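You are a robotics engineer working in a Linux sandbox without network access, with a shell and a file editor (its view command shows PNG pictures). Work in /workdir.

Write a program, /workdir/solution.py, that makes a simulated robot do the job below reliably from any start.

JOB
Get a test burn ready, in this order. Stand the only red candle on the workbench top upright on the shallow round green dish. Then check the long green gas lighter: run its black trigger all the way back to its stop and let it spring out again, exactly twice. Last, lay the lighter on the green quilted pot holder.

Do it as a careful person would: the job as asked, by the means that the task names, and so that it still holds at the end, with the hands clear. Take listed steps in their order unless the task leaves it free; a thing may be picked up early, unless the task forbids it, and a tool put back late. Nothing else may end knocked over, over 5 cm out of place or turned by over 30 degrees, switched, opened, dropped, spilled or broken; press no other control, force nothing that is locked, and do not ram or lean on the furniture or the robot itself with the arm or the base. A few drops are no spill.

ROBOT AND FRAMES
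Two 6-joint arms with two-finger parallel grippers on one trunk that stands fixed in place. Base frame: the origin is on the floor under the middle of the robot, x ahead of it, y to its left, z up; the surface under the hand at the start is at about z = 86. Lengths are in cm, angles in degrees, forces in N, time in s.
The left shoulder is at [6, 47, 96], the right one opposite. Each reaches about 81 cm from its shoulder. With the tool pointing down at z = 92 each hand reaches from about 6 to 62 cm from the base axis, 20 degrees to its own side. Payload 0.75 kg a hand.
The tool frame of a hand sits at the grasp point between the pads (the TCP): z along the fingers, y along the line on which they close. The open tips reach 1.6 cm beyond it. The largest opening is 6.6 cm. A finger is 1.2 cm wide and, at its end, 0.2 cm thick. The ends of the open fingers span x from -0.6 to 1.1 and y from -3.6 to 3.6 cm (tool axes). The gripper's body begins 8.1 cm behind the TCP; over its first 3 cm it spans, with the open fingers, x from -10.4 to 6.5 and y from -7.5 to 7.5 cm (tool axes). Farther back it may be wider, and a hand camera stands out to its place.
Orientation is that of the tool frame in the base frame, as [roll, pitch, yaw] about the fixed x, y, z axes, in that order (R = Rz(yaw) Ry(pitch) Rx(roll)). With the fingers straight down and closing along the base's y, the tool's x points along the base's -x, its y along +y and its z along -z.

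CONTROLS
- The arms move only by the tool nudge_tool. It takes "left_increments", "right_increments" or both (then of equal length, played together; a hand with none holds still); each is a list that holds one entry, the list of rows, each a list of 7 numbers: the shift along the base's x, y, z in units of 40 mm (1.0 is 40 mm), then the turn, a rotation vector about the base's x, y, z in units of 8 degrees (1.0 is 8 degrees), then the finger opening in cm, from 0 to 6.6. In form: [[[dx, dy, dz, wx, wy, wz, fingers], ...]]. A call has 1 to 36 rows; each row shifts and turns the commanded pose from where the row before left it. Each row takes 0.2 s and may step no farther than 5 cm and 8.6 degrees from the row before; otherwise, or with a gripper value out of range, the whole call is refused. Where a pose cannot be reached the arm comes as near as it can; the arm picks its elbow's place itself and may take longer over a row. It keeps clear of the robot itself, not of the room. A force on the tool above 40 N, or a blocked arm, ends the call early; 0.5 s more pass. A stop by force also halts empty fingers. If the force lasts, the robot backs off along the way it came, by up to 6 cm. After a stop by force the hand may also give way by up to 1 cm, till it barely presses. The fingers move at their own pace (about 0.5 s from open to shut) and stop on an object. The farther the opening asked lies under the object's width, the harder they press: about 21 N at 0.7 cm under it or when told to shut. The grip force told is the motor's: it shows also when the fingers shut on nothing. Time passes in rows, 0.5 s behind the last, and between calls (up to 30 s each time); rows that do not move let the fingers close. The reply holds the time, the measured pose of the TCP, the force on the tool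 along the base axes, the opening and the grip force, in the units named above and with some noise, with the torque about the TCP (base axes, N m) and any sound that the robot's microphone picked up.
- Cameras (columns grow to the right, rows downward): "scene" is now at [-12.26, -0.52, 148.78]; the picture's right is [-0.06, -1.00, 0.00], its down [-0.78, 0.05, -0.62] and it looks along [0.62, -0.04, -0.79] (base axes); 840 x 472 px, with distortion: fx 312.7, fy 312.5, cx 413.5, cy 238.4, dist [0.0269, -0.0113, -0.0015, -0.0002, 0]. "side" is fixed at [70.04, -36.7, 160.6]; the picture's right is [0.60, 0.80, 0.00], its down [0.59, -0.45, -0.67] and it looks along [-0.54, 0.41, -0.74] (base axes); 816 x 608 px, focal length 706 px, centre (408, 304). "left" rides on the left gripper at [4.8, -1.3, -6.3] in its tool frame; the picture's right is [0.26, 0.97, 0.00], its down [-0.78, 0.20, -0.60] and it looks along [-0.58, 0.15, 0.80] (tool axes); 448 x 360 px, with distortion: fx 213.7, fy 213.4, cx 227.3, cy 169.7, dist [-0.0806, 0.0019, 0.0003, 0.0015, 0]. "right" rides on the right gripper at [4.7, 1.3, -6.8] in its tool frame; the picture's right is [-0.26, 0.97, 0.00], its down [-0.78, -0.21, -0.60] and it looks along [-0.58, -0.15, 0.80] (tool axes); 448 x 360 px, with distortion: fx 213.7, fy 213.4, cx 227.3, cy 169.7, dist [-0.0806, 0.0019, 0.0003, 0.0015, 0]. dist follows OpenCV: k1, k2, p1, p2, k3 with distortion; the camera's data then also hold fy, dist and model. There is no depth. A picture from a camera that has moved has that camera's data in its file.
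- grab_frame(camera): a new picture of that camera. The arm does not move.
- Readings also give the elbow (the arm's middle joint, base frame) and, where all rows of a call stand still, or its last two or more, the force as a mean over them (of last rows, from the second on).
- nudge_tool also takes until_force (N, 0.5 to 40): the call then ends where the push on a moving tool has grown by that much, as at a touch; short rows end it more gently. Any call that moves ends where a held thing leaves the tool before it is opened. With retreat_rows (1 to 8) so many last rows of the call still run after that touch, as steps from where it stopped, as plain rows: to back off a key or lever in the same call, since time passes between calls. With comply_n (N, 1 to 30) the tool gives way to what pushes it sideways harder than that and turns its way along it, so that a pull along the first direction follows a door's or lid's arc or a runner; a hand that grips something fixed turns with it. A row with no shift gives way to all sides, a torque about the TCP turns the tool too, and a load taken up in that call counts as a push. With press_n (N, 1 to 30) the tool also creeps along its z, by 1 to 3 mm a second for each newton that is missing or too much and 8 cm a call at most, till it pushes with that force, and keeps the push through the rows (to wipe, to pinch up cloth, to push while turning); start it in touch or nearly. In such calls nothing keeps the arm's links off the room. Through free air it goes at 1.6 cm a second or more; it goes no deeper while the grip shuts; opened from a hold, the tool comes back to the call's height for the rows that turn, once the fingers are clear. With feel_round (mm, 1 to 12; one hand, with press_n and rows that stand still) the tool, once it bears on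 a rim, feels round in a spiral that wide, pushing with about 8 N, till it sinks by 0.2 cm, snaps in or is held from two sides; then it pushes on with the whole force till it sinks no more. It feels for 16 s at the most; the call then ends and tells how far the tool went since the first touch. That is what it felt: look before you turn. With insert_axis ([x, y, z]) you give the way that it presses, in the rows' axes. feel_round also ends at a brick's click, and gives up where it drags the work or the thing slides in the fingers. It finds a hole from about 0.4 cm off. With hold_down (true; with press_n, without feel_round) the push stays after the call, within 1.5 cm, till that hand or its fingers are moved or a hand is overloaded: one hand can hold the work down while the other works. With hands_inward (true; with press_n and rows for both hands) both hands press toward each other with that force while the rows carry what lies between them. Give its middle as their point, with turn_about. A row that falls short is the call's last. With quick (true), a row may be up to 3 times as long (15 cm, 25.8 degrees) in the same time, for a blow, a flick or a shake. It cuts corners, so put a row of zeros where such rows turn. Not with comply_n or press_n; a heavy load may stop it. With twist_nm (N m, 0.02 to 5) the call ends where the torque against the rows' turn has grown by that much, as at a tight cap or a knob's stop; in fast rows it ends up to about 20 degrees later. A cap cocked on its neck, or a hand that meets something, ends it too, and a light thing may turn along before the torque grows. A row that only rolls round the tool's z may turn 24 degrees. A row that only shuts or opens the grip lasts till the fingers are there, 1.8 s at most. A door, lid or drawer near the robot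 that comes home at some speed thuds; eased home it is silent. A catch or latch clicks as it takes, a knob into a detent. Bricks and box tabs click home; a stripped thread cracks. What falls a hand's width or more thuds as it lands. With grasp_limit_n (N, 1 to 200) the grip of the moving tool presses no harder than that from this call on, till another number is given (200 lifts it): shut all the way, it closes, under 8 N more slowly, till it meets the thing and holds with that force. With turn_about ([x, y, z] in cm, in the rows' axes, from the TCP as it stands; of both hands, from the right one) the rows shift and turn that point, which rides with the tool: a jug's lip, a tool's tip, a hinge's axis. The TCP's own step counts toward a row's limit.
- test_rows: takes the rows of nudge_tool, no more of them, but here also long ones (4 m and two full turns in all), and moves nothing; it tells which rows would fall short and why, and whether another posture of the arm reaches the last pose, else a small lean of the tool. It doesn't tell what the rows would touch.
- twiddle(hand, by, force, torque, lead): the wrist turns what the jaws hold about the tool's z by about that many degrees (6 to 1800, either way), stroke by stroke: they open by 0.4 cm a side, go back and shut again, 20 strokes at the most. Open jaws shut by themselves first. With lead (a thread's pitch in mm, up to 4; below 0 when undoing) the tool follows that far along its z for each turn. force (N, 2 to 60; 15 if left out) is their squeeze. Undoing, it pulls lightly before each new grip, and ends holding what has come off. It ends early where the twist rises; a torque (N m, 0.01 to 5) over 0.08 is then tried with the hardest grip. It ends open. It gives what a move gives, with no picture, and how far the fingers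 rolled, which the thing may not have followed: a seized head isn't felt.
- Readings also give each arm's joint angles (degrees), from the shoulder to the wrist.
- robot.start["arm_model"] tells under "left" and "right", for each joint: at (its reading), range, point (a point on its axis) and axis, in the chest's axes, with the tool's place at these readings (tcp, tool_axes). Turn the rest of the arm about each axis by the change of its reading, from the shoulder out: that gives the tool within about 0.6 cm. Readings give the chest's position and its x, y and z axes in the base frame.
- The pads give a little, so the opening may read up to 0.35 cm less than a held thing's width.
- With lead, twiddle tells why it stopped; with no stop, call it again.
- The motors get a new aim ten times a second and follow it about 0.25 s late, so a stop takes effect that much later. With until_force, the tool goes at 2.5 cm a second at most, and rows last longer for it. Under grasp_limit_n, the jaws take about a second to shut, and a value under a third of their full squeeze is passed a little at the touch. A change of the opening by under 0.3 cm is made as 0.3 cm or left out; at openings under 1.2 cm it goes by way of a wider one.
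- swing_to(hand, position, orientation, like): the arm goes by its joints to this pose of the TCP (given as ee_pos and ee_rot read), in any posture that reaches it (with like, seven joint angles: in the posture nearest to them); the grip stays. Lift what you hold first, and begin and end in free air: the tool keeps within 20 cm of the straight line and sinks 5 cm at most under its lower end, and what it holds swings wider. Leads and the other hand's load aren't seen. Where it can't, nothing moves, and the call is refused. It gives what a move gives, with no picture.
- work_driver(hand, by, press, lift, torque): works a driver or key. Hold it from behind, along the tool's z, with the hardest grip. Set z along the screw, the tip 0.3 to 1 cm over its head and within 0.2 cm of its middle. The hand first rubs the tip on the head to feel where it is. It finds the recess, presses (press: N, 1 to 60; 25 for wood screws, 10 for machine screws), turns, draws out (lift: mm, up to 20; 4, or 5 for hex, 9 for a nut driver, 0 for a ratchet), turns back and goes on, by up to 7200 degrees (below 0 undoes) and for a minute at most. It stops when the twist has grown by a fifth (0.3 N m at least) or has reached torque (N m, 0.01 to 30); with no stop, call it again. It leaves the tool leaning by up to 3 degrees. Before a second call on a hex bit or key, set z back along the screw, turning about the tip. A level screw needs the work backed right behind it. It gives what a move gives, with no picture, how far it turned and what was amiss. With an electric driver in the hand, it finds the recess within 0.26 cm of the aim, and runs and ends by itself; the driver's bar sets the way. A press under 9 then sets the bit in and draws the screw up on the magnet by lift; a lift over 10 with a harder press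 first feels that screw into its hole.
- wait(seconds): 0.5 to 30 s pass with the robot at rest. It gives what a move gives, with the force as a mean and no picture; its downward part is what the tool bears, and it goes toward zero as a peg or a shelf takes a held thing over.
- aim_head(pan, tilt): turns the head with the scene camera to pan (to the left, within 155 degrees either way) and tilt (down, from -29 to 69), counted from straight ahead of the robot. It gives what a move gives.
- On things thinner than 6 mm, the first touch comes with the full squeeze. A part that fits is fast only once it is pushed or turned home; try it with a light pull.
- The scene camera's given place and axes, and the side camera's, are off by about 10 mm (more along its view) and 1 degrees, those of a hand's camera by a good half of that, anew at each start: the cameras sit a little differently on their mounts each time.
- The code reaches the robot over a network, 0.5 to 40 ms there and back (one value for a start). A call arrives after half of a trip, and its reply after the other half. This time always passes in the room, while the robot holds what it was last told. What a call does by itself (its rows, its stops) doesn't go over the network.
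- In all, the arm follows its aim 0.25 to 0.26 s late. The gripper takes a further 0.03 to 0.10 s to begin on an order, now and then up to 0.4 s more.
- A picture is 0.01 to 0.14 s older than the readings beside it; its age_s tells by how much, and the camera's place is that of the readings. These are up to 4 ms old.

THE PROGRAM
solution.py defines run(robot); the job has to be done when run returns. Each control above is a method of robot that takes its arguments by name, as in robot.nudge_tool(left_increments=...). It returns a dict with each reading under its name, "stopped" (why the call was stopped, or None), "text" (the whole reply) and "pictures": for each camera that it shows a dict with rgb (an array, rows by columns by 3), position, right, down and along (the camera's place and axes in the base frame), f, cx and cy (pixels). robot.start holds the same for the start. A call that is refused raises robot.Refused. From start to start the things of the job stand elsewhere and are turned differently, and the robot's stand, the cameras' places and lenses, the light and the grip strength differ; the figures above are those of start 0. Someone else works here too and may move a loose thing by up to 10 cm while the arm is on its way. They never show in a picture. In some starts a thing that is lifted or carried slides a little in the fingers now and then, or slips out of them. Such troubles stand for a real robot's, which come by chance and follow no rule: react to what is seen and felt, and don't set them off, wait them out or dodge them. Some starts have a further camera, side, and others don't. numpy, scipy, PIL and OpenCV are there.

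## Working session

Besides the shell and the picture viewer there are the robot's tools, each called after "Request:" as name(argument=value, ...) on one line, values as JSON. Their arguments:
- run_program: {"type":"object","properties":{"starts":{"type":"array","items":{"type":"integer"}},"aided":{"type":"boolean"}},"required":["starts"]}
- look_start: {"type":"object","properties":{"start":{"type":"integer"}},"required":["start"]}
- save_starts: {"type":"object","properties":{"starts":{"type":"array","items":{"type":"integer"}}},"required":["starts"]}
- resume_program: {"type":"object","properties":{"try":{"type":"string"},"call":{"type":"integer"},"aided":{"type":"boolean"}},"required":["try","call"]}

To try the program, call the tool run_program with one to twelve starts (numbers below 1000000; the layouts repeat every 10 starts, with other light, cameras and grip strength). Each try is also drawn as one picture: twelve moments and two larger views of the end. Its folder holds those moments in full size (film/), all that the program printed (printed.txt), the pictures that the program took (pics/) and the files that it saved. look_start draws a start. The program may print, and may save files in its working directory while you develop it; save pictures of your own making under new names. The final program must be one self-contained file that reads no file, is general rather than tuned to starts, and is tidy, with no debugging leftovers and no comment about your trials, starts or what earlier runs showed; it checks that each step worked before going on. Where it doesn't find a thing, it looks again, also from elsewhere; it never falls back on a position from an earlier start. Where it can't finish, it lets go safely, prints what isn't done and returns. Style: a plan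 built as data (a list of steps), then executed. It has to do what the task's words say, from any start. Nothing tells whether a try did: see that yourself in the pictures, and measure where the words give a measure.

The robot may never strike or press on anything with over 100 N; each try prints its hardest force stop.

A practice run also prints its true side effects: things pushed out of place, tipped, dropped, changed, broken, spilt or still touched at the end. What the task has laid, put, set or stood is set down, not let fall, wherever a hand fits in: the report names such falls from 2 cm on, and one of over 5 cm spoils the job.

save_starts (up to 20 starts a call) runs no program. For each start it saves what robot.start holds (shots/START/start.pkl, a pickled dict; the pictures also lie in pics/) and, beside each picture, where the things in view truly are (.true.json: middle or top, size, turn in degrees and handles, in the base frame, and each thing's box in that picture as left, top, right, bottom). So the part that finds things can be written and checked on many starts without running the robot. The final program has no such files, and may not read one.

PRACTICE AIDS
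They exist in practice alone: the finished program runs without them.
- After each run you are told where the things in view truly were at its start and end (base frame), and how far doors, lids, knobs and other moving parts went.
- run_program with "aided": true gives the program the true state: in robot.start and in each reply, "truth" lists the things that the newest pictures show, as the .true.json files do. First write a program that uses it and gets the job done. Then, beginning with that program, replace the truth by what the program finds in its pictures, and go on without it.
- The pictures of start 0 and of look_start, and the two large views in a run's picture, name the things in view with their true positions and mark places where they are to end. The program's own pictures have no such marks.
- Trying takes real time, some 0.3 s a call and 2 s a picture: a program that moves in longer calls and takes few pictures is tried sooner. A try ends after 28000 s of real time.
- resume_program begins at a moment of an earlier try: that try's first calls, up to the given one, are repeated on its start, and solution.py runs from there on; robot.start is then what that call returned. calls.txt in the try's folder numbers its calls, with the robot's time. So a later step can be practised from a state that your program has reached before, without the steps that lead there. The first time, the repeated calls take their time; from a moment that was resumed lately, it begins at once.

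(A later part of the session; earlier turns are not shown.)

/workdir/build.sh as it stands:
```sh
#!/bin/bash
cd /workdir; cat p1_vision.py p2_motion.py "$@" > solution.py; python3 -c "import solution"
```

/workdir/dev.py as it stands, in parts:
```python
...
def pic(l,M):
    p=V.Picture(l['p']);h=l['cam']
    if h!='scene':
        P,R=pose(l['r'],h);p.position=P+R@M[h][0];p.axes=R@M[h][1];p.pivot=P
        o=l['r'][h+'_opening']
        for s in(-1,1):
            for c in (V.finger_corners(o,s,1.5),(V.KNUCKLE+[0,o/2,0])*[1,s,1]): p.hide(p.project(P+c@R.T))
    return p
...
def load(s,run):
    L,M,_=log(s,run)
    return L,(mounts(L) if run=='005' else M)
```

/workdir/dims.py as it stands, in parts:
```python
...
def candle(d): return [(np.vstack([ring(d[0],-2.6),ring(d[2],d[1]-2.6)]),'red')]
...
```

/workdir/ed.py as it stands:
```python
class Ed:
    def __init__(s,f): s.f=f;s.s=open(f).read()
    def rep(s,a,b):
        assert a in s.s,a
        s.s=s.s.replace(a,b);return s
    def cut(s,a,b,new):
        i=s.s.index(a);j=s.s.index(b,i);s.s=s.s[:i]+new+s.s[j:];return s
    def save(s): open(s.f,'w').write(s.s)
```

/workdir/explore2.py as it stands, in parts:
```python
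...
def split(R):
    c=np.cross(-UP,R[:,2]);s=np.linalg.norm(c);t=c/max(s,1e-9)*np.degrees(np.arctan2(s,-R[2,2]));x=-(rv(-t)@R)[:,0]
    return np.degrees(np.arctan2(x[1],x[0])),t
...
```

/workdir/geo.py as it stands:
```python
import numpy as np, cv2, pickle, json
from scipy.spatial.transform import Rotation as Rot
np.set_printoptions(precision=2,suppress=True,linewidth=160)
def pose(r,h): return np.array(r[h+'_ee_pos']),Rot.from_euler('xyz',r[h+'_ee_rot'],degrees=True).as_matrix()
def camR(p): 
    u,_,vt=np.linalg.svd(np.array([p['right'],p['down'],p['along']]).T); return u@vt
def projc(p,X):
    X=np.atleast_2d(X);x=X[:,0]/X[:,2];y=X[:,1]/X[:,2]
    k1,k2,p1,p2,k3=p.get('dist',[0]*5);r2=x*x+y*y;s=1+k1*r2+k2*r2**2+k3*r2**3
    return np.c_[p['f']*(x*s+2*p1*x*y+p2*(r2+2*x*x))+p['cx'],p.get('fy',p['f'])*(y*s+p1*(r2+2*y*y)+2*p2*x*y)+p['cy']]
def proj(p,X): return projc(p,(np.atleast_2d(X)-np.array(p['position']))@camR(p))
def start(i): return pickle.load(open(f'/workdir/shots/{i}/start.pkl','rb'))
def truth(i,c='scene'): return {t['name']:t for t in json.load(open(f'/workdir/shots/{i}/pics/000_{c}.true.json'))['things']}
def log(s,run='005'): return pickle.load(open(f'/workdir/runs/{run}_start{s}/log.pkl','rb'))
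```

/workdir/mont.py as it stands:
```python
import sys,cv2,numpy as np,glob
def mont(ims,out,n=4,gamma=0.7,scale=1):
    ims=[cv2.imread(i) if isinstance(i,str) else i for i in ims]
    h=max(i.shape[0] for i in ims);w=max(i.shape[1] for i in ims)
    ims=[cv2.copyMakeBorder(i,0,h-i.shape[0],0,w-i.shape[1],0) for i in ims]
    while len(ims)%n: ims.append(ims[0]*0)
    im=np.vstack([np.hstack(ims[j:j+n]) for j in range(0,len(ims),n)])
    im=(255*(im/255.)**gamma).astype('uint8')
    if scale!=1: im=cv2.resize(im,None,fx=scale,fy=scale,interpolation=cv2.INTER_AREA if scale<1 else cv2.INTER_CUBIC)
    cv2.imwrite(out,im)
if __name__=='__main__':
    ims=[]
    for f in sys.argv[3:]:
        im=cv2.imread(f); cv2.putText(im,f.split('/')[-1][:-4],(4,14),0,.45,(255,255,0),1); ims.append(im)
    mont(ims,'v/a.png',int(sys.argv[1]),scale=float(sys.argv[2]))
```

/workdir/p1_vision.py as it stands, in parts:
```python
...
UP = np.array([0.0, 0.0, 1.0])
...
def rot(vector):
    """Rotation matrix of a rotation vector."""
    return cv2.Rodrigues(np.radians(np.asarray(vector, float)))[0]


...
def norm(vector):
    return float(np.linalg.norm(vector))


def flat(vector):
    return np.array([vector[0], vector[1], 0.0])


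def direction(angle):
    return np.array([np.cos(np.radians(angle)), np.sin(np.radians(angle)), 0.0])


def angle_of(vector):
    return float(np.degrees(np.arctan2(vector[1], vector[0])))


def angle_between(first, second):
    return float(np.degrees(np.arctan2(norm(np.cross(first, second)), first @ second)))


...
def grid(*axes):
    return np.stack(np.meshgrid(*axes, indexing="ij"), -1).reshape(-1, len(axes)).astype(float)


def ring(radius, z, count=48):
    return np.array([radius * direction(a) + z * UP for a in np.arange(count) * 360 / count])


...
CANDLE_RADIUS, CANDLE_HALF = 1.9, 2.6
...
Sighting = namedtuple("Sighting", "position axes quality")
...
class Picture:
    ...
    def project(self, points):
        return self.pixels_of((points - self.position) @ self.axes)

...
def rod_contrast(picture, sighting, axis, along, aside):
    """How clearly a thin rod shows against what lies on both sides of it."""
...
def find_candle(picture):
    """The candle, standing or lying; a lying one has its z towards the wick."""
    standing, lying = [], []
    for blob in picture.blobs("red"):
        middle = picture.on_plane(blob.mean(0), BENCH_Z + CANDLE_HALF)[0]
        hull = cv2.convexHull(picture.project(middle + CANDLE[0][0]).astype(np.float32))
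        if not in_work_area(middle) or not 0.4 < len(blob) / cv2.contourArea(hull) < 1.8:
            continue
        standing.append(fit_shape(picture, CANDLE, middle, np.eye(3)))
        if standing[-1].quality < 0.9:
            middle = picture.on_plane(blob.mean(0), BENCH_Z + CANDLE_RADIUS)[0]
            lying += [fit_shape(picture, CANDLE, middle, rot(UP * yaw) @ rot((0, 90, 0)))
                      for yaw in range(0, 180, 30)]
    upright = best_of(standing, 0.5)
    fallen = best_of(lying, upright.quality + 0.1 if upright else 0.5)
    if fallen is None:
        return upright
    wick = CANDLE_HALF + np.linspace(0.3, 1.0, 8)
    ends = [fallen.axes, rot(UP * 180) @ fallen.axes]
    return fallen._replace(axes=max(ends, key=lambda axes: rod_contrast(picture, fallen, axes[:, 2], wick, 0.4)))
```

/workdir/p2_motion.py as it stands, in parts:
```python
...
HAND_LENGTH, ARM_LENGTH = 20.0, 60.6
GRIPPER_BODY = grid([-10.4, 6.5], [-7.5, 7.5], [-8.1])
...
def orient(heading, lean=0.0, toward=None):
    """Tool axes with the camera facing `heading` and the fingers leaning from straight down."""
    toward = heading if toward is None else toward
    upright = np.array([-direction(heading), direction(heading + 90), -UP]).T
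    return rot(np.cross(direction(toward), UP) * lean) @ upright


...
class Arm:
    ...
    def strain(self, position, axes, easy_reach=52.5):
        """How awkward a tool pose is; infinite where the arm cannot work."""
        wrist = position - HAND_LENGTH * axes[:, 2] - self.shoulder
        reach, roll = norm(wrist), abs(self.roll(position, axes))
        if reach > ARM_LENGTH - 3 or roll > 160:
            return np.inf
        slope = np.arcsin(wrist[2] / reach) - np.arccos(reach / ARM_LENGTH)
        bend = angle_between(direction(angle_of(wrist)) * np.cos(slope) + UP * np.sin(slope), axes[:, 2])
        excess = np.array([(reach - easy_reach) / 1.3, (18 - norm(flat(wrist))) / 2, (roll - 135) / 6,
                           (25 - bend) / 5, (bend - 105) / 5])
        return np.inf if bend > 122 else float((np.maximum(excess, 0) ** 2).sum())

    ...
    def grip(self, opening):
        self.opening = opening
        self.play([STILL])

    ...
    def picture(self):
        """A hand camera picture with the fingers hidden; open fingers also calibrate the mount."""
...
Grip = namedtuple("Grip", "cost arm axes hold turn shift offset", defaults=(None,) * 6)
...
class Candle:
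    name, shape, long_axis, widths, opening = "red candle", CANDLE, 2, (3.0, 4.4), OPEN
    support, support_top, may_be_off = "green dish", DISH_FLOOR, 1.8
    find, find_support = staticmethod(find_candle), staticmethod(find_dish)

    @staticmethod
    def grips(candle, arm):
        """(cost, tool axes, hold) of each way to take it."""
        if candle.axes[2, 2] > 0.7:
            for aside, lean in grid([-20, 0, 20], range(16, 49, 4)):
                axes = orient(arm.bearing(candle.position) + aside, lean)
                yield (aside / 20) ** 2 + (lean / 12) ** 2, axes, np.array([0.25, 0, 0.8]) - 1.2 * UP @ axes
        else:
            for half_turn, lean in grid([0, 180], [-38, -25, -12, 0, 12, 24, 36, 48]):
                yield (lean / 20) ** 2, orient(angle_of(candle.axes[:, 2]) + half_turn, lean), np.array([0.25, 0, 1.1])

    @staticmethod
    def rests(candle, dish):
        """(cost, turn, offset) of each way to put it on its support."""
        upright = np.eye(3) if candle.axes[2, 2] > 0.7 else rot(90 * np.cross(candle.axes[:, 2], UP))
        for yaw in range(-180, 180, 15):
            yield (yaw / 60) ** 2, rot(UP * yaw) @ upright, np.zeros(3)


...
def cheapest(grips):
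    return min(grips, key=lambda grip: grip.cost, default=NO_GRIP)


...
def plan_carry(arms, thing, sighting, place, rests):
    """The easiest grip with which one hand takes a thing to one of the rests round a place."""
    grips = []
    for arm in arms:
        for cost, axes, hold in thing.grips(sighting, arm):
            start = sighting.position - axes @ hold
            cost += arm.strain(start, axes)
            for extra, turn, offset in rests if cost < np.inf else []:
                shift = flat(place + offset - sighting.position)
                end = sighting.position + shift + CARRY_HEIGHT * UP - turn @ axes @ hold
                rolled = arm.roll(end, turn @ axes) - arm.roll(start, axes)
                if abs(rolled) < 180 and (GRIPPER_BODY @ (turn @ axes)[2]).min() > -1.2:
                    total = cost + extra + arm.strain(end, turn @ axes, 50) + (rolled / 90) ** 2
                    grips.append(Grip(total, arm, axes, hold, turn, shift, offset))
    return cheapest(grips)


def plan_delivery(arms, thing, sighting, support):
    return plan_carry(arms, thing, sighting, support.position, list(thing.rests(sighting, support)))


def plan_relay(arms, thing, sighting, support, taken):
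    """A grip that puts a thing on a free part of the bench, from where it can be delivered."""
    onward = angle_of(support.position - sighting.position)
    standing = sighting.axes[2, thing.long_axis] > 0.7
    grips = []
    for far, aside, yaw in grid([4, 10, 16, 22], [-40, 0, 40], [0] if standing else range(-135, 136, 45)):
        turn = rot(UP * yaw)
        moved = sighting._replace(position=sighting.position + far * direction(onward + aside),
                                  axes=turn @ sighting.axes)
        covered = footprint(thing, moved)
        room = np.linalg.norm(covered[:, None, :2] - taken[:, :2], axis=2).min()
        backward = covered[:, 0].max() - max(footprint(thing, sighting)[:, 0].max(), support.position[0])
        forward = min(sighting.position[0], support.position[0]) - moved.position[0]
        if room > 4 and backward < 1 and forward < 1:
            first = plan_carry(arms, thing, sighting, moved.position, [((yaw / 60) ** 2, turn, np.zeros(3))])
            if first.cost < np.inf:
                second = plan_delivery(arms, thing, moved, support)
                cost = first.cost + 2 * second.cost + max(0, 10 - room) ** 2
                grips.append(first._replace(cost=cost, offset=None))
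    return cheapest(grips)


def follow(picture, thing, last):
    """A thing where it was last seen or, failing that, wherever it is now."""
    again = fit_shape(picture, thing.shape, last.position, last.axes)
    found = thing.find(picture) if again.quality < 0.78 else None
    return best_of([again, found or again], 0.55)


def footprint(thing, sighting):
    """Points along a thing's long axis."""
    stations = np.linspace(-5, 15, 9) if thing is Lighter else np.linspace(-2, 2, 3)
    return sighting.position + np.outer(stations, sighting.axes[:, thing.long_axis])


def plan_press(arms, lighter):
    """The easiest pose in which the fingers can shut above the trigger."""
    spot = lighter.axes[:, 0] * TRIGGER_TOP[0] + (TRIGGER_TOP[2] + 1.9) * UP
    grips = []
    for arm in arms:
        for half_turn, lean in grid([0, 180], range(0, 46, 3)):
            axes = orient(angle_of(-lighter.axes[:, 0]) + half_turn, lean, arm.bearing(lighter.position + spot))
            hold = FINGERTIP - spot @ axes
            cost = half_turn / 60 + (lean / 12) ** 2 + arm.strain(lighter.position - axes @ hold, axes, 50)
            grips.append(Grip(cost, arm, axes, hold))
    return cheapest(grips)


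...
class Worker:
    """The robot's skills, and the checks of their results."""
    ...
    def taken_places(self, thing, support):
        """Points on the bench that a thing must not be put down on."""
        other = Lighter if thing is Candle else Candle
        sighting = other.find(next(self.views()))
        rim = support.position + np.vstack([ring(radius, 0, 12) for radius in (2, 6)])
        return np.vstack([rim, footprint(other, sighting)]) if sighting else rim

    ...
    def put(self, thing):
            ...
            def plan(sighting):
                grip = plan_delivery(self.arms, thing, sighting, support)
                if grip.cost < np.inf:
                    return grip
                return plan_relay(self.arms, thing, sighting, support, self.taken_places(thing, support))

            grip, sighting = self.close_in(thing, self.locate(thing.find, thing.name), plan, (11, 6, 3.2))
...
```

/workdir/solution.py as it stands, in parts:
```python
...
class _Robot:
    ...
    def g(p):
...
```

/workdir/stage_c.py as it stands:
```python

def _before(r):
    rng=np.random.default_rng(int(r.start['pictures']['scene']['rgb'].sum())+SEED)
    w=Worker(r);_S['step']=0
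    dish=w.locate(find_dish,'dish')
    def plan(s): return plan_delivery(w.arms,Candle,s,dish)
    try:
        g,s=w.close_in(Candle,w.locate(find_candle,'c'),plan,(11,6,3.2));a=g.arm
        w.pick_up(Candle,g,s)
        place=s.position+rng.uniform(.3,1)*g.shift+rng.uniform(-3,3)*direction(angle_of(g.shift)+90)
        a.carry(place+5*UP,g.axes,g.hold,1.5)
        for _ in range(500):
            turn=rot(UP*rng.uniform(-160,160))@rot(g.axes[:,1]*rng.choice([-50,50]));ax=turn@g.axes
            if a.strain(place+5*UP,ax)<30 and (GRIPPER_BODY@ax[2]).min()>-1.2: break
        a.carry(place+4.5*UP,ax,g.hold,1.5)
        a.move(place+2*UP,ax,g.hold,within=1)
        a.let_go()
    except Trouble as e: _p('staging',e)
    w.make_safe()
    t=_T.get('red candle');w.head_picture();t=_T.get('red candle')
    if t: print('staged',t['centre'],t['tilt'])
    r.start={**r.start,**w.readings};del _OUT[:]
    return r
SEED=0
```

```bash
cd /workdir && python3 rep.py 012 | cut -c1-330; grep -v " close_in r\| close_in l\|park" runs/012_start17/out.txt | sed -n 1,48p | cut -c1-165
```

```text
012_start10 r16/0 l9/-5 l9/-6 l12/-6 l12/-5  [c8 f12 e15 F25 d0.0 t0] [c8 f12 e15 F25 d0.2 t0] q {'dish': 0.89, 'cand': 0.72, 'gas': 0.56, 'hold': 0.44} carry [4.4 4.1] rel [0.0, 0.0, 0.0] Fmax 22 ['149 pick_up slip'] [0.9736842105263158, 0.9078947368421053]
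012_start12 r38/-2 l0/2 l0/0 l0/2  [c8 f12 e15 F23 d0.0 t0] [c12 f12 e18 F27 d0.1 t0] q {'dish': 0.74, 'cand': 0.84, 'gas': 0.72, 'hold': 0.51} carry [4.4 4.2] rel [0.0, 0.0] Fmax 27 [] [1.0, 1.0]
012_start14 r38/-86 l15/51 l21/52 l28/60  [c12 f15 e18 F29 d0.2 t0] [c12 f15 e24 F36 d0.1 t0] q {'dish': 0.84, 'cand': 0.8, 'gas': 0.61, 'hold': 0.58} carry [7.  4.5] rel [0.3, 0.0] Fmax 24 [] [1.0, 1.0]
012_start15 r32/0 r48/-61 r38/44 r38/-94 l9/3 l6/1 l0/4  [c8 f12 e15 F23 d0.0 t0] [c8 f12 e15 F20 d0.3 t0] q {'dish': 0.69, 'cand': (0.8, 1), 'gas': 0.7, 'hold': 0.64} carry [5.6 4.3] rel [0.8, 0.3, 0.0] Fmax 33 [] [1.0, 1.0]
012_start17 l48/-17 l48/-4 l48/-4 l48/-14 l48/-2 l48/-4  q {'dish': 0.92, 'cand': 0.76} carry [0 0] rel [0.0, 0.0, 0.0, 0.0, 0.0, 0.0] Fmax 24 [] [1.0, 0.9868421052631579]
012_start18 r38/-97 l3/0 l0/0 l4/0  [c12 f15 e18 F32 d0.1 t0] [c8 f15 e18 F27 d0.3 t0] q {'dish': 0.8, 'cand': 0.91, 'gas': 0.74, 'hold': 0.56} carry [4.  4.1] rel [0.0, 0.0] Fmax 22 [] [0.9868421052631579, 1.0]
STEP stand the red candle on the dish
39 PIC 11 locate scene
   FIND candle dish q 0.94 [33.34, -16.84, 86.0] x [1.0, -0.01, 0.0] z [-0.0, 0.0, 1.0] err [-1.36, 0.56, 0.0]
40 PIC 12 locate scene
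   FIND red candle q 0.86 [41.26, -8.24, 87.9] x [0.0, -0.0, -1.0] z [-0.33, 0.94, -0.0] err [-1.14, 0.26, -0.0]
   PLAN red candle 60.69 left head -70.87 lean 48.0 roll -17.29 turn [-24.26, 117.83, 119.27] [-7.92, -8.6, 0.0] [0.0, 0.0, 0.0]
   FIND red candle q 0.96 [42.99, -9.23, 87.94] x [0.01, -0.01, -1.0] z [-0.39, 0.92, -0.01] err [0.59, -0.73, 0.04]
   FIT q 0.92 [0.01, 0.33, 0.15]
   FIT q 0.82 [-0.05, -0.01, 0.06]
49 pick_up l 1  [41.9, -6.34, 90.37] [179.8, 47.9, 113.3] [-11.7, 13.6, 1.6] 6.6 | [42.4, -8.5, 87.9] 22.0 90 -0.0 
50 pick_up l 4  [42.64, -8.24, 88.92] [-179.8, 47.9, 113.4] [-11.2, 13.6, 3.6] 6.6 | [42.4, -8.5, 87.9] 22.0 90 -0.0 
51 PIC 16 pick_up left
   FIT q 0.98 [0.02, 0.07, -0.02]
52 pick_up/grip l 1  [42.68, -8.38, 88.99] [-179.5, 48.2, 113.7] [-8.1, 10.0, 3.8] 3.6 | [42.4, -8.6, 87.9] 21.0 90 -0.0 
53 pick_up l 4  [42.51, -8.12, 89.43] [-179.6, 45.6, 113.4] [-1.4, 1.5, -10.5] 3.6 | [42.2, -8.3, 88.4] 29.0 88 -0.0 
54 pick_up l 3  [42.74, -8.34, 92.39] [180.0, 47.8, 113.6] [0.2, -1.0, -9.5] 3.6 | [42.5, -8.6, 91.4] 22.0 90 -0.0 
55 deliver/put_on_bench l 1  [42.6, -8.43, 92.9] [-179.9, 48.0, 113.0] [-1.8, -0.1, -9.5] 3.6 | [42.3, -8.7, 91.9] 21.0 90 -0.0 
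56 deliver/put_on_bench/set_down l 1  [42.56, -8.47, 92.92] [-179.7, 48.1, 113.0] [6.8, -8.9, -4.7] 3.6 | [42.3, -8.7, 91.9] 21.0 90 -0.0 
57 deliver/put_on_bench/set_down l 1  [42.67, -8.54, 93.08] [179.8, 48.6, 112.7] [6.9, -8.4, -2.9] 3.6 | [42.4, -8.8, 92.0] 19.0 91 -0.0 
58 deliver/put_on_bench/set_down l 1  [42.75, -8.59, 93.16] [179.7, 49.0, 112.8] [11.5, -15.5, -2.0] 3.6 | [42.5, -8.9, 92.1] 18.0 91 -0.0 
59 deliver/put_on_bench/set_down l 1  [42.71, -8.52, 92.85] [179.6, 48.9, 112.7] [13.0, -15.0, -1.2] 3.6 | [42.4, -8.8, 91.8] 18.0 91 -0.0 
60 deliver/put_on_bench/set_down l 1  [42.68, -8.43, 92.62] [179.6, 49.0, 112.9] [12.3, -14.9, -1.7] 3.6 | [42.4, -8.7, 91.6] 18.0 91 -0.0 
61 deliver/put_on_bench/set_down l 1  [42.68, -8.45, 92.54] [179.6, 49.2, 112.9] [11.7, -14.7, -0.4] 3.6 | [42.4, -8.7, 91.5] 17.0 91 -0.0 
62 deliver/put_on_bench/set_down l 1  [42.63, -8.37, 92.26] [179.6, 49.2, 112.9] [12.9, -13.5, -0.8] 3.6 | [42.4, -8.6, 91.2] 17.0 91 -0.0 
63 deliver/put_on_bench/set_down l 1  [42.68, -8.42, 92.34] [179.4, 49.5, 112.7] [9.2, -11.9, -0.2] 3.6 | [42.4, -8.7, 91.3] 16.0 92 -0.0 
64 deliver/put_on_bench/set_down l 1  [42.66, -8.44, 92.25] [179.3, 49.7, 112.7] [9.6, -10.6, 1.2] 3.6 | [42.4, -8.7, 91.2] 16.0 92 -0.0 
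65 deliver/put_on_bench/set_down l 1  [42.56, -8.41, 91.99] [179.4, 49.8, 112.8] [8.8, -9.4, 1.4] 3.6 | [42.3, -8.6, 90.9] 16.0 92 -0.0 
66 deliver/put_on_bench/set_down l 1  [42.56, -8.45, 92.0] [179.3, 50.0, 112.6] [3.5, -3.2, 2.1] 3.6 | [42.3, -8.7, 90.9] 15.0 92 -0.0 
67 deliver/put_on_bench/set_down l 1  [42.57, -8.47, 92.0] [179.1, 50.3, 112.4] [6.1, -6.7, 3.6] 3.6 | [42.3, -8.7, 91.0] 14.0 92 -0.0 
68 deliver/put_on_bench/set_down l 1  [42.56, -8.53, 92.04] [179.1, 50.5, 112.3] [1.3, -1.6, 3.7] 3.6 | [42.3, -8.8, 91.0] 13.0 93 -0.0 
69 deliver/put_on_bench/set_down l 1  [42.55, -8.52, 91.94] [179.0, 50.8, 112.2] [3.0, -4.4, 4.1] 3.6 | [42.3, -8.8, 90.9] 13.0 93 -0.0 
70 deliver/put_on_bench/set_down l 1  [42.54, -8.5, 91.73] [178.9, 50.9, 112.1] [3.4, -3.4, 5.2] 3.6 | [42.3, -8.8, 90.7] 12.0 93 -0.0 
71 deliver/put_on_bench/set_down l 1  [42.51, -8.5, 91.48] [179.0, 50.9, 112.2] [2.0, -3.7, 5.4] 3.6 | [42.2, -8.8, 90.4] 12.0 93 -0.0 
72 deliver/put_on_bench/set_down l 1  [42.49, -8.5, 91.14] [179.0, 50.9, 112.1] [1.8, -3.1, 5.4] 3.6 | [42.2, -8.8, 90.1] 12.0 93 -0.0 
73 deliver/put_on_bench/set_down l 1  [42.63, -8.39, 90.85] [179.0, 50.9, 112.1] [2.3, -4.1, 4.8] 3.6 | [42.3, -8.6, 89.8] 12.0 93 -0.0 
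74 deliver/put_on_bench/set_down l 1  [42.61, -8.36, 90.53] [179.0, 50.9, 112.1] [3.6, -2.8, 5.7] 3.6 | [42.3, -8.6, 89.5] 12.0 93 -0.0 
75 deliver/put_on_bench/set_down l 1  [42.62, -8.36, 90.03] [179.0, 50.7, 112.2] [-2.8, 4.2, 3.5] 3.6 | [42.4, -8.6, 89.0] 13.0 93 -0.0 
76 deliver/put_on_bench/set_down l 1  [42.67, -8.4, 89.79] [179.1, 50.7, 112.3] [-2.2, 2.2, 4.6] 3.6 | [42.4, -8.6, 88.7] 13.0 93 -0.0 
77 deliver/put_on_bench/set_down l 1  [42.69, -8.44, 89.74] [179.0, 51.0, 112.2] [2.6, -2.6, 5.6] 3.6 | [42.4, -8.7, 88.7] 12.0 93 -0.0 
78 deliver/put_on_bench/set_down l 1  [42.68, -8.4, 89.43] [179.0, 50.9, 112.3] [3.3, -2.6, 5.0] 3.6 | [42.4, -8.6, 88.4] 12.0 93 -0.0 
79 deliver/put_on_bench/set_down l 1  [42.7, -8.42, 89.03] [179.1, 50.8, 112.4] [2.3, -0.9, 4.5] 3.6 | [42.4, -8.6, 88.0] 13.0 93 -0.0 
80 deliver/put_on_bench/set_down l 1  [42.75, -8.45, 89.02] [178.9, 51.2, 112.4] [5.6, -5.0, 5.9] 3.6 | [42.5, -8.7, 88.0] 13.0 93 -0.0 
81 deliver/put_on_bench/set_down l 1  [42.76, -8.45, 89.04] [178.9, 51.5, 112.4] [4.4, -3.0, 7.0] 3.6 | [42.5, -8.7, 88.0] 12.0 93 -0.0 
82 deliver/put_on_bench/set_down l 1  [42.77, -8.47, 89.0] [178.7, 51.9, 112.3] [6.3, -5.4, 8.7] 3.6 | [42.5, -8.7, 88.0] 14.0 93 -0.0 
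83 deliver/put_on_bench/set_down l 1  [42.78, -8.5, 88.96] [178.5, 52.1, 112.3] [5.9, -3.3, 9.5] 3.6 | [42.5, -8.7, 88.0] 16.0 92 -0.0 
84 deliver/put_on_bench/set_down l 1  [42.76, -8.51, 88.91] [178.1, 52.6, 112.1] [9.2, -7.5, 7.9] 3.6 | [42.5, -8.8, 87.9] 19.0 91 -0.0 
85 deliver/put_on_bench/set_down l 1  [42.75, -8.52, 88.87] [178.1, 52.8, 112.0] [9.9, -9.2, 8.8] 3.6 | [42.5, -8.8, 87.9] 21.0 90 -0.0 
86 deliver/put_on_bench/set_down l 1  [42.76, -8.52, 88.87] [177.9, 53.1, 112.0] [7.9, -5.6, 10.8] 3.6 | [42.5, -8.8, 87.9] 22.0 90 -0.0 
```

```bash
cd /workdir && sed '/STEP work/q' runs/012_start15/out.txt | grep -v " close_in r\| close_in l\|park\|FIT\|set_down" | cut -c1-150 | sed -n 5,62p
```

```text
   FIND red candle q 1.0 [41.58, 5.61, 88.6] x [1.0, 0.01, -0.0] z [0.0, 0.0, 1.0] err [0.08, -0.39, 0.7]
   PLAN red candle 8.44 right head 55.92 lean 32.0 roll 0.0 turn [0.0, 0.0, 0.0] [-0.91, -23.93, 0.0] [0.0, 0.0, 0.0]
   FIND red candle q 0.93 [41.05, 6.42, 88.09] x [0.02, -0.01, -1.0] z [-0.99, -0.13, -0.02] err [-0.45, 0.42, 0.19]
   PLAN red candle 12.0 right head 7.21 lean 48.0 roll -61.28 turn [36.19, 86.13, -46.73] [-0.38, -24.74, 0.0] [0.0, 0.0, 0.0]
   FIND red candle q 0.93 [40.87, 5.86, 87.16] x [0.03, 0.0, -1.0] z [-0.99, -0.12, -0.03] err [-0.63, -0.14, -0.74]
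   FIND red candle NONE [41.5, 6.0, 87.9]
50 pick_up r 1  [38.35, 5.5, 89.76] [-179.9, 47.7, -172.9] [-8.4, -23.6, 0.1] 6.6 | [41.5, 6.0, 87.9] -82.0 90 -0.0 
51 pick_up r 4  [40.28, 5.48, 88.53] [-180.0, 47.9, -173.8] [-10.0, -22.2, 3.0] 6.6 | [41.5, 6.0, 87.9] -82.0 90 -0.0 
52 pick_up r 1  [40.5, 5.79, 88.23] [180.0, 48.0, -173.6] [-9.7, -24.3, 2.0] 6.6 | [41.5, 6.0, 87.9] -82.0 90 -0.0 
53 pick_up r 1  [40.51, 5.79, 88.22] [180.0, 48.0, -173.7] [-0.6, -2.2, 3.2] 6.6 | [41.5, 6.0, 87.9] -82.0 90 -0.0 
54 pick_up r 1  [40.51, 5.79, 88.22] [180.0, 48.0, -173.7] [2.8, 8.5, 1.7] 6.6 | [41.5, 6.0, 87.9] -82.0 90 -0.0 
55 pick_up r 1  [40.5, 5.79, 88.2] [-180.0, 48.0, -173.5] [4.5, 10.8, -0.5] 6.6 | [41.5, 6.0, 87.9] -82.0 90 -0.0 
56 pick_up r 1  [40.37, 5.45, 87.64] [-178.8, 47.6, -172.7] [8.1, 19.2, -2.8] 6.6 | [41.5, 6.0, 87.9] -82.0 90 -0.0 
57 pick_up r 2  [40.39, 5.46, 88.0] [-178.1, 47.4, -172.2] [-3.4, -12.1, -3.8] 6.6 | [41.5, 6.0, 87.9] -82.0 90 -0.0 
58 pick_up r 1  [40.51, 5.81, 88.96] [-178.7, 47.6, -172.8] [-4.8, -15.9, -3.8] 6.6 | [41.5, 6.0, 87.9] -82.0 90 -0.0 
59 pick_up r 1  [40.46, 5.88, 88.95] [-179.3, 47.7, -173.4] [0.0, 2.5, 1.5] 6.6 | [41.5, 6.0, 87.9] -82.0 90 -0.0 
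60 pick_up r 1  [40.41, 5.82, 88.54] [-179.5, 47.8, -173.4] [5.7, 13.7, 2.3] 6.6 | [41.5, 6.0, 87.9] -82.0 90 -0.0 
61 PIC 17 pick_up right
62 pick_up/grip r 1  [40.41, 5.79, 88.51] [-179.2, 47.9, -173.1] [6.0, 15.4, 2.4] 3.61 | [41.5, 6.1, 87.9] -83.0 90 -0.0 
63 pick_up r 4  [40.14, 5.54, 89.15] [-177.3, 46.8, -171.3] [-0.8, -1.3, -9.2] 3.61 | [41.2, 5.8, 88.5] -75.0 91 -0.0 
64 pick_up r 3  [40.45, 6.06, 91.58] [-179.8, 47.9, -172.7] [-0.8, -1.0, -9.6] 3.61 | [41.5, 6.3, 90.9] -82.0 90 -0.0 
65 deliver r 3  [40.84, 2.12, 92.89] [166.4, 35.9, 171.9] [11.2, 25.0, -1.4] 3.61 | [41.8, 2.4, 91.9] -60.0 101 -0.0 
66 deliver r 6  [40.93, -6.0, 92.79] [157.2, 5.3, 156.3] [13.9, 16.3, -3.2] 3.61 | [41.2, -5.6, 91.3] -53.0 128 -0.0 
67 deliver r 6  [41.23, -14.32, 93.41] [164.1, -24.9, 142.1] [12.3, 8.1, 0.1] 3.61 | [40.8, -13.8, 91.9] -58.0 158 -0.0 
68 deliver r 4  [40.92, -19.87, 93.56] [179.8, -41.9, 127.2] [-17.1, -6.0, -2.3] 3.61 | [40.1, -19.3, 92.2] -62.0 180 -0.0 
69 deliver r 1  [41.25, -19.74, 92.71] [-178.9, -42.2, 126.4] [-16.5, -6.1, -0.1] 3.61 | [40.4, -19.2, 91.4] -62.0 179 -0.0 
70 PIC 18 deliver right
   FIND candle dish q 0.84 [40.2, -17.74, 86.55] x [1.0, -0.03, 0.0] z [-0.0, -0.01, 1.0] err [0.4, 0.36, 0.55]
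71 deliver r 2  [40.95, -18.62, 92.16] [-179.1, -41.9, 126.7] [-8.1, -4.4, 2.3] 3.61 | [40.1, -18.0, 90.8] -62.0 179 -0.0 
72 PIC 19 deliver right
   FIND candle dish q 0.69 [40.13, -17.77, 86.52] x [1.0, -0.01, -0.0] z [0.0, -0.01, 1.0] err [0.33, 0.33, 0.52]
85 deliver/let_go/grip r 1  [40.96, -18.44, 90.91] [178.9, -43.5, 127.1] [-2.5, -0.6, 0.0] 6.01 | [38.4, -15.0, 88.9] -95.0 108 -0.0 
86 deliver/let_go r 4  [40.54, -19.12, 92.03] [-176.3, -42.7, 124.5] [-1.4, -0.4, -9.4] 6.01 | [38.5, -15.0, 88.9] -88.0 107 -0.0 
87 deliver/let_go r 3  [41.07, -18.47, 94.76] [179.2, -43.3, 126.8] [-1.9, 0.5, -8.8] 6.01 | [38.5, -15.0, 88.9] -88.0 107 -0.0 
88 is_in_place r 5  [42.88, -20.3, 101.46] [178.9, -43.4, 127.1] [-1.6, 0.7, -7.8] 6.6 | [38.5, -15.0, 88.9] -88.0 107 -0.0 
89 PIC 20 is_in_place right
   FIND red candle q 0.87 [38.41, -13.77, 88.86] x [0.05, -0.1, -0.99] z [0.41, -0.9, 0.11] err [-0.09, 1.23, -0.04]
   FIND candle dish q 0.95 [40.12, -17.48, 86.72] x [0.96, 0.27, 0.01] z [-0.0, -0.02, 1.0] err [0.32, 0.52, 0.72]
91 PIC 21 locate scene
   FIND candle dish q 0.81 [40.69, -18.36, 86.0] x [0.96, -0.29, 0.0] z [-0.0, -0.0, 1.0] err [0.89, -0.36, 0.0]
92 PIC 22 locate scene
   FIND red candle q 0.98 [40.36, -15.11, 87.9] x [-0.0, 0.0, -1.0] z [-0.15, 0.99, 0.0] err [1.86, -0.11, -1.0]
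   PLAN red candle 11.11 right head 98.52 lean 38.0 roll 44.96 turn [90.2, 1.6, -11.77] [0.33, -3.25, 0.0] [0.0, 0.0, 0.0]
   FIND red candle q 0.92 [38.06, -14.16, 88.6] x [0.05, -0.07, -1.0] z [0.43, -0.9, 0.09] err [-0.44, 0.84, -0.3]
   PLAN red candle 3.7 right head -64.4 lean 38.0 roll -94.56 turn [-75.28, -49.08, 11.8] [2.63, -4.2, 0.0] [0.0, 0.0, 0.0]
   FIND red candle q 0.99 [38.6, -14.07, 89.12] x [0.05, -0.1, -0.99] z [0.4, -0.91, 0.11] err [0.1, 0.93, 0.22]
   FIND red candle q 0.8 [38.75, -14.54, 89.45] x [0.03, -0.07, -1.0] z [0.4, -0.91, 0.08] err [0.25, 0.46, 0.55]
   FIND red candle q 0.89 [38.76, -14.53, 89.38] x [0.08, -0.14, -0.99] z [0.4, -0.9, 0.16] err [0.26, 0.47, 0.48]
107 pick_up r 1  [39.6, -16.36, 92.23] [180.0, -38.1, 113.7] [3.2, 0.6, 6.5] 6.6 | [38.5, -15.0, 88.9] -88.0 107 -0.0 
108 pick_up r 4  [39.17, -15.29, 90.24] [-179.7, -37.9, 114.0] [3.0, 1.4, 5.8] 6.6 | [38.5, -15.0, 88.9] -88.0 107 -0.0 
109 PIC 27 pick_up right
110 pick_up/grip r 1  [39.14, -15.23, 90.14] [-179.9, -38.1, 114.1] [3.5, 1.2, 4.8] 3.61 | [38.6, -14.9, 88.9] -88.0 107 -0.0 
111 pick_up r 4  [38.54, -15.58, 91.08] [-176.4, -37.8, 112.0] [-1.3, 0.7, -9.8] 3.61 | [38.0, -15.3, 89.8] -80.0 107 -0.0 
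112 pick_up r 3  [39.13, -15.32, 93.25] [-179.9, -37.8, 113.9] [-0.3, -0.7, -9.6] 3.61 | [38.7, -15.0, 92.0] -89.0 107 -0.0 
113 deliver r 3  [39.68, -16.06, 93.65] [175.7, -19.4, 119.0] [0.9, 0.4, -8.3] 3.61 | [39.6, -16.0, 92.4] -160.0 88 -0.0 
114 deliver r 6  [40.44, -17.1, 95.48] [170.9, 19.4, 124.2] [-11.4, -14.5, -3.5] 3.61 | [41.1, -17.5, 94.8] 149.0 50 -0.0 
115 deliver r 5  [40.84, -18.12, 94.17] [178.3, 51.5, 129.6] [-9.0, -17.0, -1.8] 3.61 | [41.7, -18.6, 94.2] 141.0 17 -0.0 
116 PIC 28 deliver right
```

```bash
cd /workdir && cat > t8.py <<'EOF'
from dev import *
ims=[]
for run,s in eval(sys.argv[1]):
    L,M=load(s,'%03d'%run)
    for i,l in enumerate(L):
        t=l['T'].get('red candle')
        if not t or not 60<t['tilt']<120 or l['tag'].split('/')[-1] not in('close_in','locate','is_in_place'): continue
        if l['cam']=='scene' and 'red candle' not in l.get('found',{}): continue
        p=pic(l,M);r=V.find_candle(p);c=r.position if r else np.array(t['centre'])
        u=p.project(c);w=int(10*p.lens[0,0]/V.norm(c-p.position));k=200/w
        a=cv2.resize(cv2.getRectSubPix(l['p']['rgb'][:,:,::-1].copy(),(w,w),tuple(map(float,u))),(200,200),interpolation=cv2.INTER_CUBIC)
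        if r:
            q=(p.project(c+4.3*r.axes[:,2])-u)*k+100;cv2.circle(a,tuple(int(x) for x in q),3,(0,255,255),1)
        cv2.putText(a,'%d:%d %.2f'%(s,i,r.quality if r else 0),(2,12),0,.45,(255,255,255));ims.append(a)
        if i>int(sys.argv[2]): break
mont(ims,'v/a.png',8,gamma=.7,scale=1)
EOF
python3 t8.py "[(11,13),(12,12),(12,14),(12,15),(12,18),(12,17)]" 24
```

```text
(no output)
```

View /workdir/v/a.png

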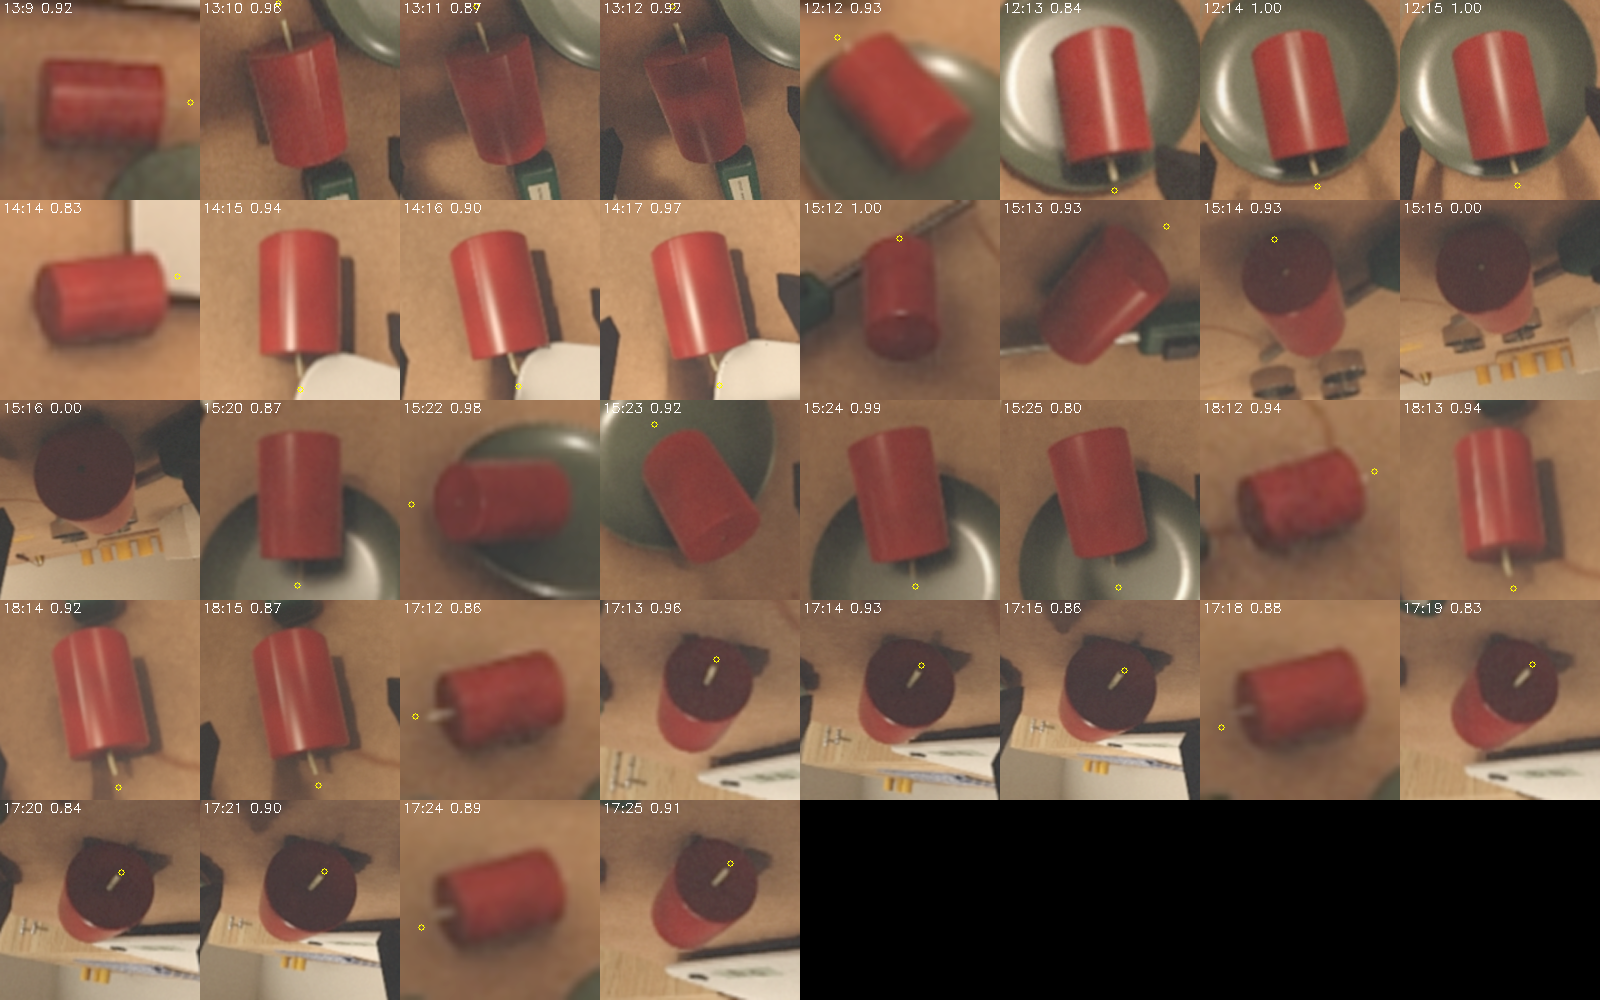

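```bash
cd /workdir && cat > t9.py <<'EOF'
from dev import *
for run,s in eval(sys.argv[1]):
    L,M=load(s,'%03d'%run);o=[]
    for i,l in enumerate(L):
        t=l['T'].get('red candle')
        if not t or not 60<t['tilt']<120 or l['tag'].split('/')[-1] not in('close_in','locate','is_in_place'): continue
        if l['cam']=='scene' and 'red candle' not in l.get('found',{}): continue
        p=pic(l,M);r=V.find_candle(p)
        if r and r.axes[2,2]<.7:
            v=r.position-p.position;v/=V.norm(v);a=r.axes[:,2];a=a*np.sign(a@v);w=V.CANDLE_HALF+np.linspace(.3,1,8)
            o.append('%d%s c%.2f near %.2f far %.2f'%(i,l['cam'][0],a@v,V.rod_contrast(p,r,-a,w,.4),V.rod_contrast(p,r,a,w,.4)))
        if i>24: break
    print(s,' | '.join(o))
EOF
python3 t9.py "[(11,13),(12,12),(12,14),(12,15),(12,18),(12,17)]"
```

```text
13 9s c0.21 near 0.04 far 0.06 | 10r c0.30 near 0.78 far 0.03 | 11r c0.38 near 0.80 far 0.07 | 12r c0.39 near 0.84 far 0.07
12 12s c0.32 near 0.05 far 0.06 | 13r c0.23 near 1.19 far 0.25 | 14r c0.21 near 1.43 far 0.07 | 15r c0.16 near 1.16 far 0.08
14 14s c0.47 near 0.03 far 0.05 | 15r c0.31 near 0.51 far 0.07 | 16r c0.31 near 0.74 far 0.09 | 17r c0.18 near 0.59 far 0.08
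15 13r c0.47 near 0.10 far 0.05 | 14r c0.85 near 0.03 far 0.03 | 20r c0.51 near 0.15 far 0.02 | 22s c0.29 near 0.09 far 0.03 | 23r c0.13 near 0.03 far 0.04 | 24r c0.46 near 0.24 far 0.12 | 25r c0.36 near 0.10 far 0.10
18 12s c0.40 near 0.04 far 0.04 | 13r c0.27 near 0.28 far 0.03 | 14r c0.24 near 0.88 far 0.06 | 15r c0.20 near 0.64 far 0.05
17 12s c0.32 near 0.16 far 0.03 | 13l c0.92 near 1.33 far 0.13 | 14l c0.94 near 1.31 far 0.02 | 15l c0.95 near 1.44 far 0.01 | 18s c0.41 near 0.08 far 0.02 | 19l c0.90 near 1.25 far 0.03 | 20l c0.96 near 1.33 far 0.02 | 21l c0.96 near 1.46 far 0.05 | 24s c0.42 near 0.21 far 0.02 | 25l c0.90 near 1.12 far 0.01
```

```bash
cd /workdir && grep -h PLAN runs/01[01]_start*/out.txt | grep -v "turn  None" | sed 's/red candle/candle/' | awk '{print $2,$3,$4}' | sort -k2 -n -r | head -12 | tr '\n' ';'
cat > /tmp/e.py <<'EOF'
import sys;sys.path.insert(0,'/workdir')
from ed import Ed
Ed('p1_vision.py').rep('''    wick = CANDLE_HALF + np.linspace(0.3, 1.0, 8)
    ends = [fallen.axes, rot(UP * 180) @ fallen.axes]
    return fallen._replace(axes=max(ends, key=lambda axes: rod_contrast(picture, fallen, axes[:, 2], wick, 0.4)))
''','''
    def wick_evidence(axes):
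        hidden = max(0.0, direction(angle_between(axes[:, 2], fallen.position - picture.position))[0])
        return rod_contrast(picture, fallen, axes[:, 2], CANDLE_HALF + np.linspace(0.3, 1, 8), 0.4) + 0.3 * hidden ** 2

    return fallen._replace(axes=max([fallen.axes, rot(UP * 180) @ fallen.axes], key=wick_evidence))
''').save()
Ed('p2_motion.py').cut("def plan_relay(","def follow(",'''def plan_relay(arms, thing, sighting, support, taken):
    """A grip that turns a thing where it is, or puts it beside its support, ready for a new grip."""
    inward = np.array([1, -np.sign(support.position[1]), 1])
    places = [sighting.position, *(support.position + grid([-2, 2], range(11, 36, 6), [0]) * inward)]
    yaws = [0] if sighting.axes[2, thing.long_axis] > 0.7 else range(-135, 136, 45)
    grips = []
    for place in places:
        for yaw in yaws:
            turn = rot(UP * yaw)
            moved = Sighting(flat(place) + sighting.position[2] * UP, turn @ sighting.axes, sighting.quality)
            covered = footprint(thing, moved)
            room = gaps(covered, taken).min()
            unknown = (covered[:, 0] > support.position[0] + 5) & (gaps(covered, footprint(thing, sighting)) > 2.5)
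            if room < 3 or unknown.any():
                continue
            first = plan_carry(arms, thing, sighting, place, [((yaw / 90) ** 2, turn, np.zeros(3))])
            cost = 5 + first.cost + 0.5 * max(0, 8 - room) ** 2
            if cost < cheapest(grips).cost:
                grips.append(first._replace(cost=cost + plan_delivery(arms, thing, moved, support).cost, offset=None))
    return cheapest(grips)


''').rep('''def plan_press(''','''def gaps(points, others):
    """How far each point lies from the nearest of the others, seen from above."""
    return np.linalg.norm(points[:, None, :2] - others[:, :2], axis=2).min(1)


def plan_press(''').rep('''                if grip.cost < np.inf:
                    return grip
                return plan_relay(self.arms, thing, sighting, support, self.taken_places(thing, support))
''','''                if grip.cost < 25:
                    return grip
                taken = self.taken_places(thing, support)
                return cheapest([grip, plan_relay(self.arms, thing, sighting, support, taken)])
''').save()
EOF
python3 /tmp/e.py; ./build.sh
cat > t10.py <<'EOF'
import pickle,json,glob,time,sys,numpy as np
import solution as S
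from multiprocessing import Pool
class R: pass
def job(n):
    rng=np.random.default_rng(n);s=n%10
    r=R();r.start=pickle.load(open(f'shots/{s}/start.pkl','rb'));w=S.Worker(r)
    T=pickle.load(open(glob.glob(f'runs/011_start1{s}/log.pkl')[0],'rb'))[0][3]['T']
    c=np.array(T['red candle']['centre']);d=S.Sighting(np.r_[T['candle dish']['centre'][:2],86],np.eye(3),1)
    Rl=S.rot(S.UP*(T['long gas lighter']['yaw']+90));l=S.Sighting(T['long gas lighter']['centre']-5.05*Rl[:,0],Rl,1)
    h=S.Sighting(np.r_[T['pot holder']['centre'][:2],86],S.rot(S.UP*T['pot holder']['yaw']),1)
    off=rng.uniform(5,10)*S.direction(rng.uniform(0,360));pc=0
    if sys.argv[1]=='lying':
        p=c+rng.uniform(0,1)*(d.position-c)+off*.6;p[2]=87.9;th,x,sup,o=S.Candle,S.Sighting(p,S.rot(S.UP*rng.uniform(0,360))@S.rot((0,90,0)),1),d,S.footprint(S.Lighter,l)
    elif sys.argv[1]=='moved':
        th,x,sup,o=S.Candle,S.Sighting(c+off-.6*S.UP,np.eye(3),1),d,S.footprint(S.Lighter,l)
    else:
        th,x,sup,o=S.Lighter,S.Sighting(l.position+off,S.rot(S.UP*rng.uniform(-30,30))@Rl,1),h,d.position[None];pc=S.plan_press(w.arms,x).cost
    t=time.time();g=S.plan_delivery(w.arms,th,x,sup);rc=None
    if g.cost>=25:
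        rc=round(S.plan_relay(w.arms,th,x,sup,np.vstack([sup.position+np.vstack([S.ring(k,0,12) for k in(2,6)]),o])).cost,0)
    return s,x.position[:2].round().tolist(),round(S.angle_of(x.axes[:,th.long_axis])),float(round(g.cost,0)),rc and float(rc),float(round(pc,0)),round(time.time()-t,1)
if __name__=='__main__':
    X=Pool(2).map(job,range(int(sys.argv[2])));B=[x for x in X if x[4] or x[5]>25];print(len(B),'of',len(X),'hard; bad:',[x for x in B if min(x[3],x[4] or 0)>30 or x[5]>25],max(x[-1] for x in X))
EOF
python3 t10.py lying 100; python3 t10.py moved 60;  python3 t10.py lighter 100
```

```text
lighter 32.98 left;candle 21.44 left;lighter 19.95 left;candle 18.48 left;candle 18.47 right;candle 18.08 right;candle 16.96 left;candle 15.51 right;candle 12.94 right;candle 10.25 right;candle 9.8 right;candle 9.65 right;32 of 100 hard; bad: [(7, [42.0, -17.0], 81, inf, 43.0, 0.0, 0.3), (9, [48.0, 1.0], 22, inf, 35.0, 0.0, 0.5), (5, [55.0, -9.0], 132, inf, inf, 0.0, 0.1), (7, [42.0, -15.0], 37, inf, 46.0, 0.0, 0.3), (5, [56.0, -13.0], 83, inf, 32.0, 0.0, 0.9), (9, [43.0, -10.0], 13, inf, 34.0, 0.0, 0.6), (5, [56.0, -12.0], 137, inf, inf, 0.0, 0.1)] 1.9
1 of 60 hard; bad: [] 1.2
5 of 100 hard; bad: [] 3.8
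```

```bash
cd /workdir && cat > /tmp/e.py <<'EOF'
import sys;sys.path.insert(0,'/workdir')
from ed import Ed
Ed('p2_motion.py').rep('''        if reach > ARM_LENGTH - 3 or roll > 160:''','''        if reach > ARM_LENGTH - 3 or roll > 160 or (GRIPPER_BODY @ axes[2]).min() < -1.2:''').cut('''                if abs(rolled) < 180 and''','''    return cheapest(grips)''','''                strain = arm.strain(end, turn @ axes, 50)
                if abs(rolled) < 180 and strain < 16:
                    grips.append(Grip(cost + extra + strain + (rolled / 90) ** 2, arm, axes, hold, turn, shift, offset))
''').rep("grip.cost < 25","grip.cost < 35").cut('''            for half_turn, lean in grid([0, 180], [-38''','''
    @staticmethod
    def rests(candle''','''            for half_turn, lean, aside in grid([0, 180], [-38, -25, -12, 0, 12, 24, 36, 48], [-18, 0, 18]):
                axes = rot(aside * candle.axes[:, 2]) @ orient(angle_of(candle.axes[:, 2]) + half_turn, lean)
                yield (lean / 20) ** 2 + (aside / 5) ** 2, axes, np.array([0.25, 0, 1.1])
''').save()
EOF
python3 /tmp/e.py; ./build.sh; python3 t10.py lying 100; python3 t10.py moved 60;  python3 t10.py lighter 100; sed -i 's/^SEED=0/SEED=1/' stage_c.py; ./build.sh shim.py stage_c.py
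```

```text
32 of 100 hard; bad: [(7, [42.0, -17.0], 81, inf, 43.0, 0.0, 1.3), (9, [48.0, 1.0], 22, inf, 33.0, 0.0, 5.5), (5, [55.0, -9.0], 132, inf, 33.0, 0.0, 1.9), (7, [42.0, -15.0], 37, inf, 46.0, 0.0, 1.2), (5, [56.0, -13.0], 83, inf, 31.0, 0.0, 3.3), (9, [43.0, -10.0], 13, inf, 34.0, 0.0, 2.2)] 6.9
1 of 60 hard; bad: [] 1.1
5 of 100 hard; bad: [] 3.9
```

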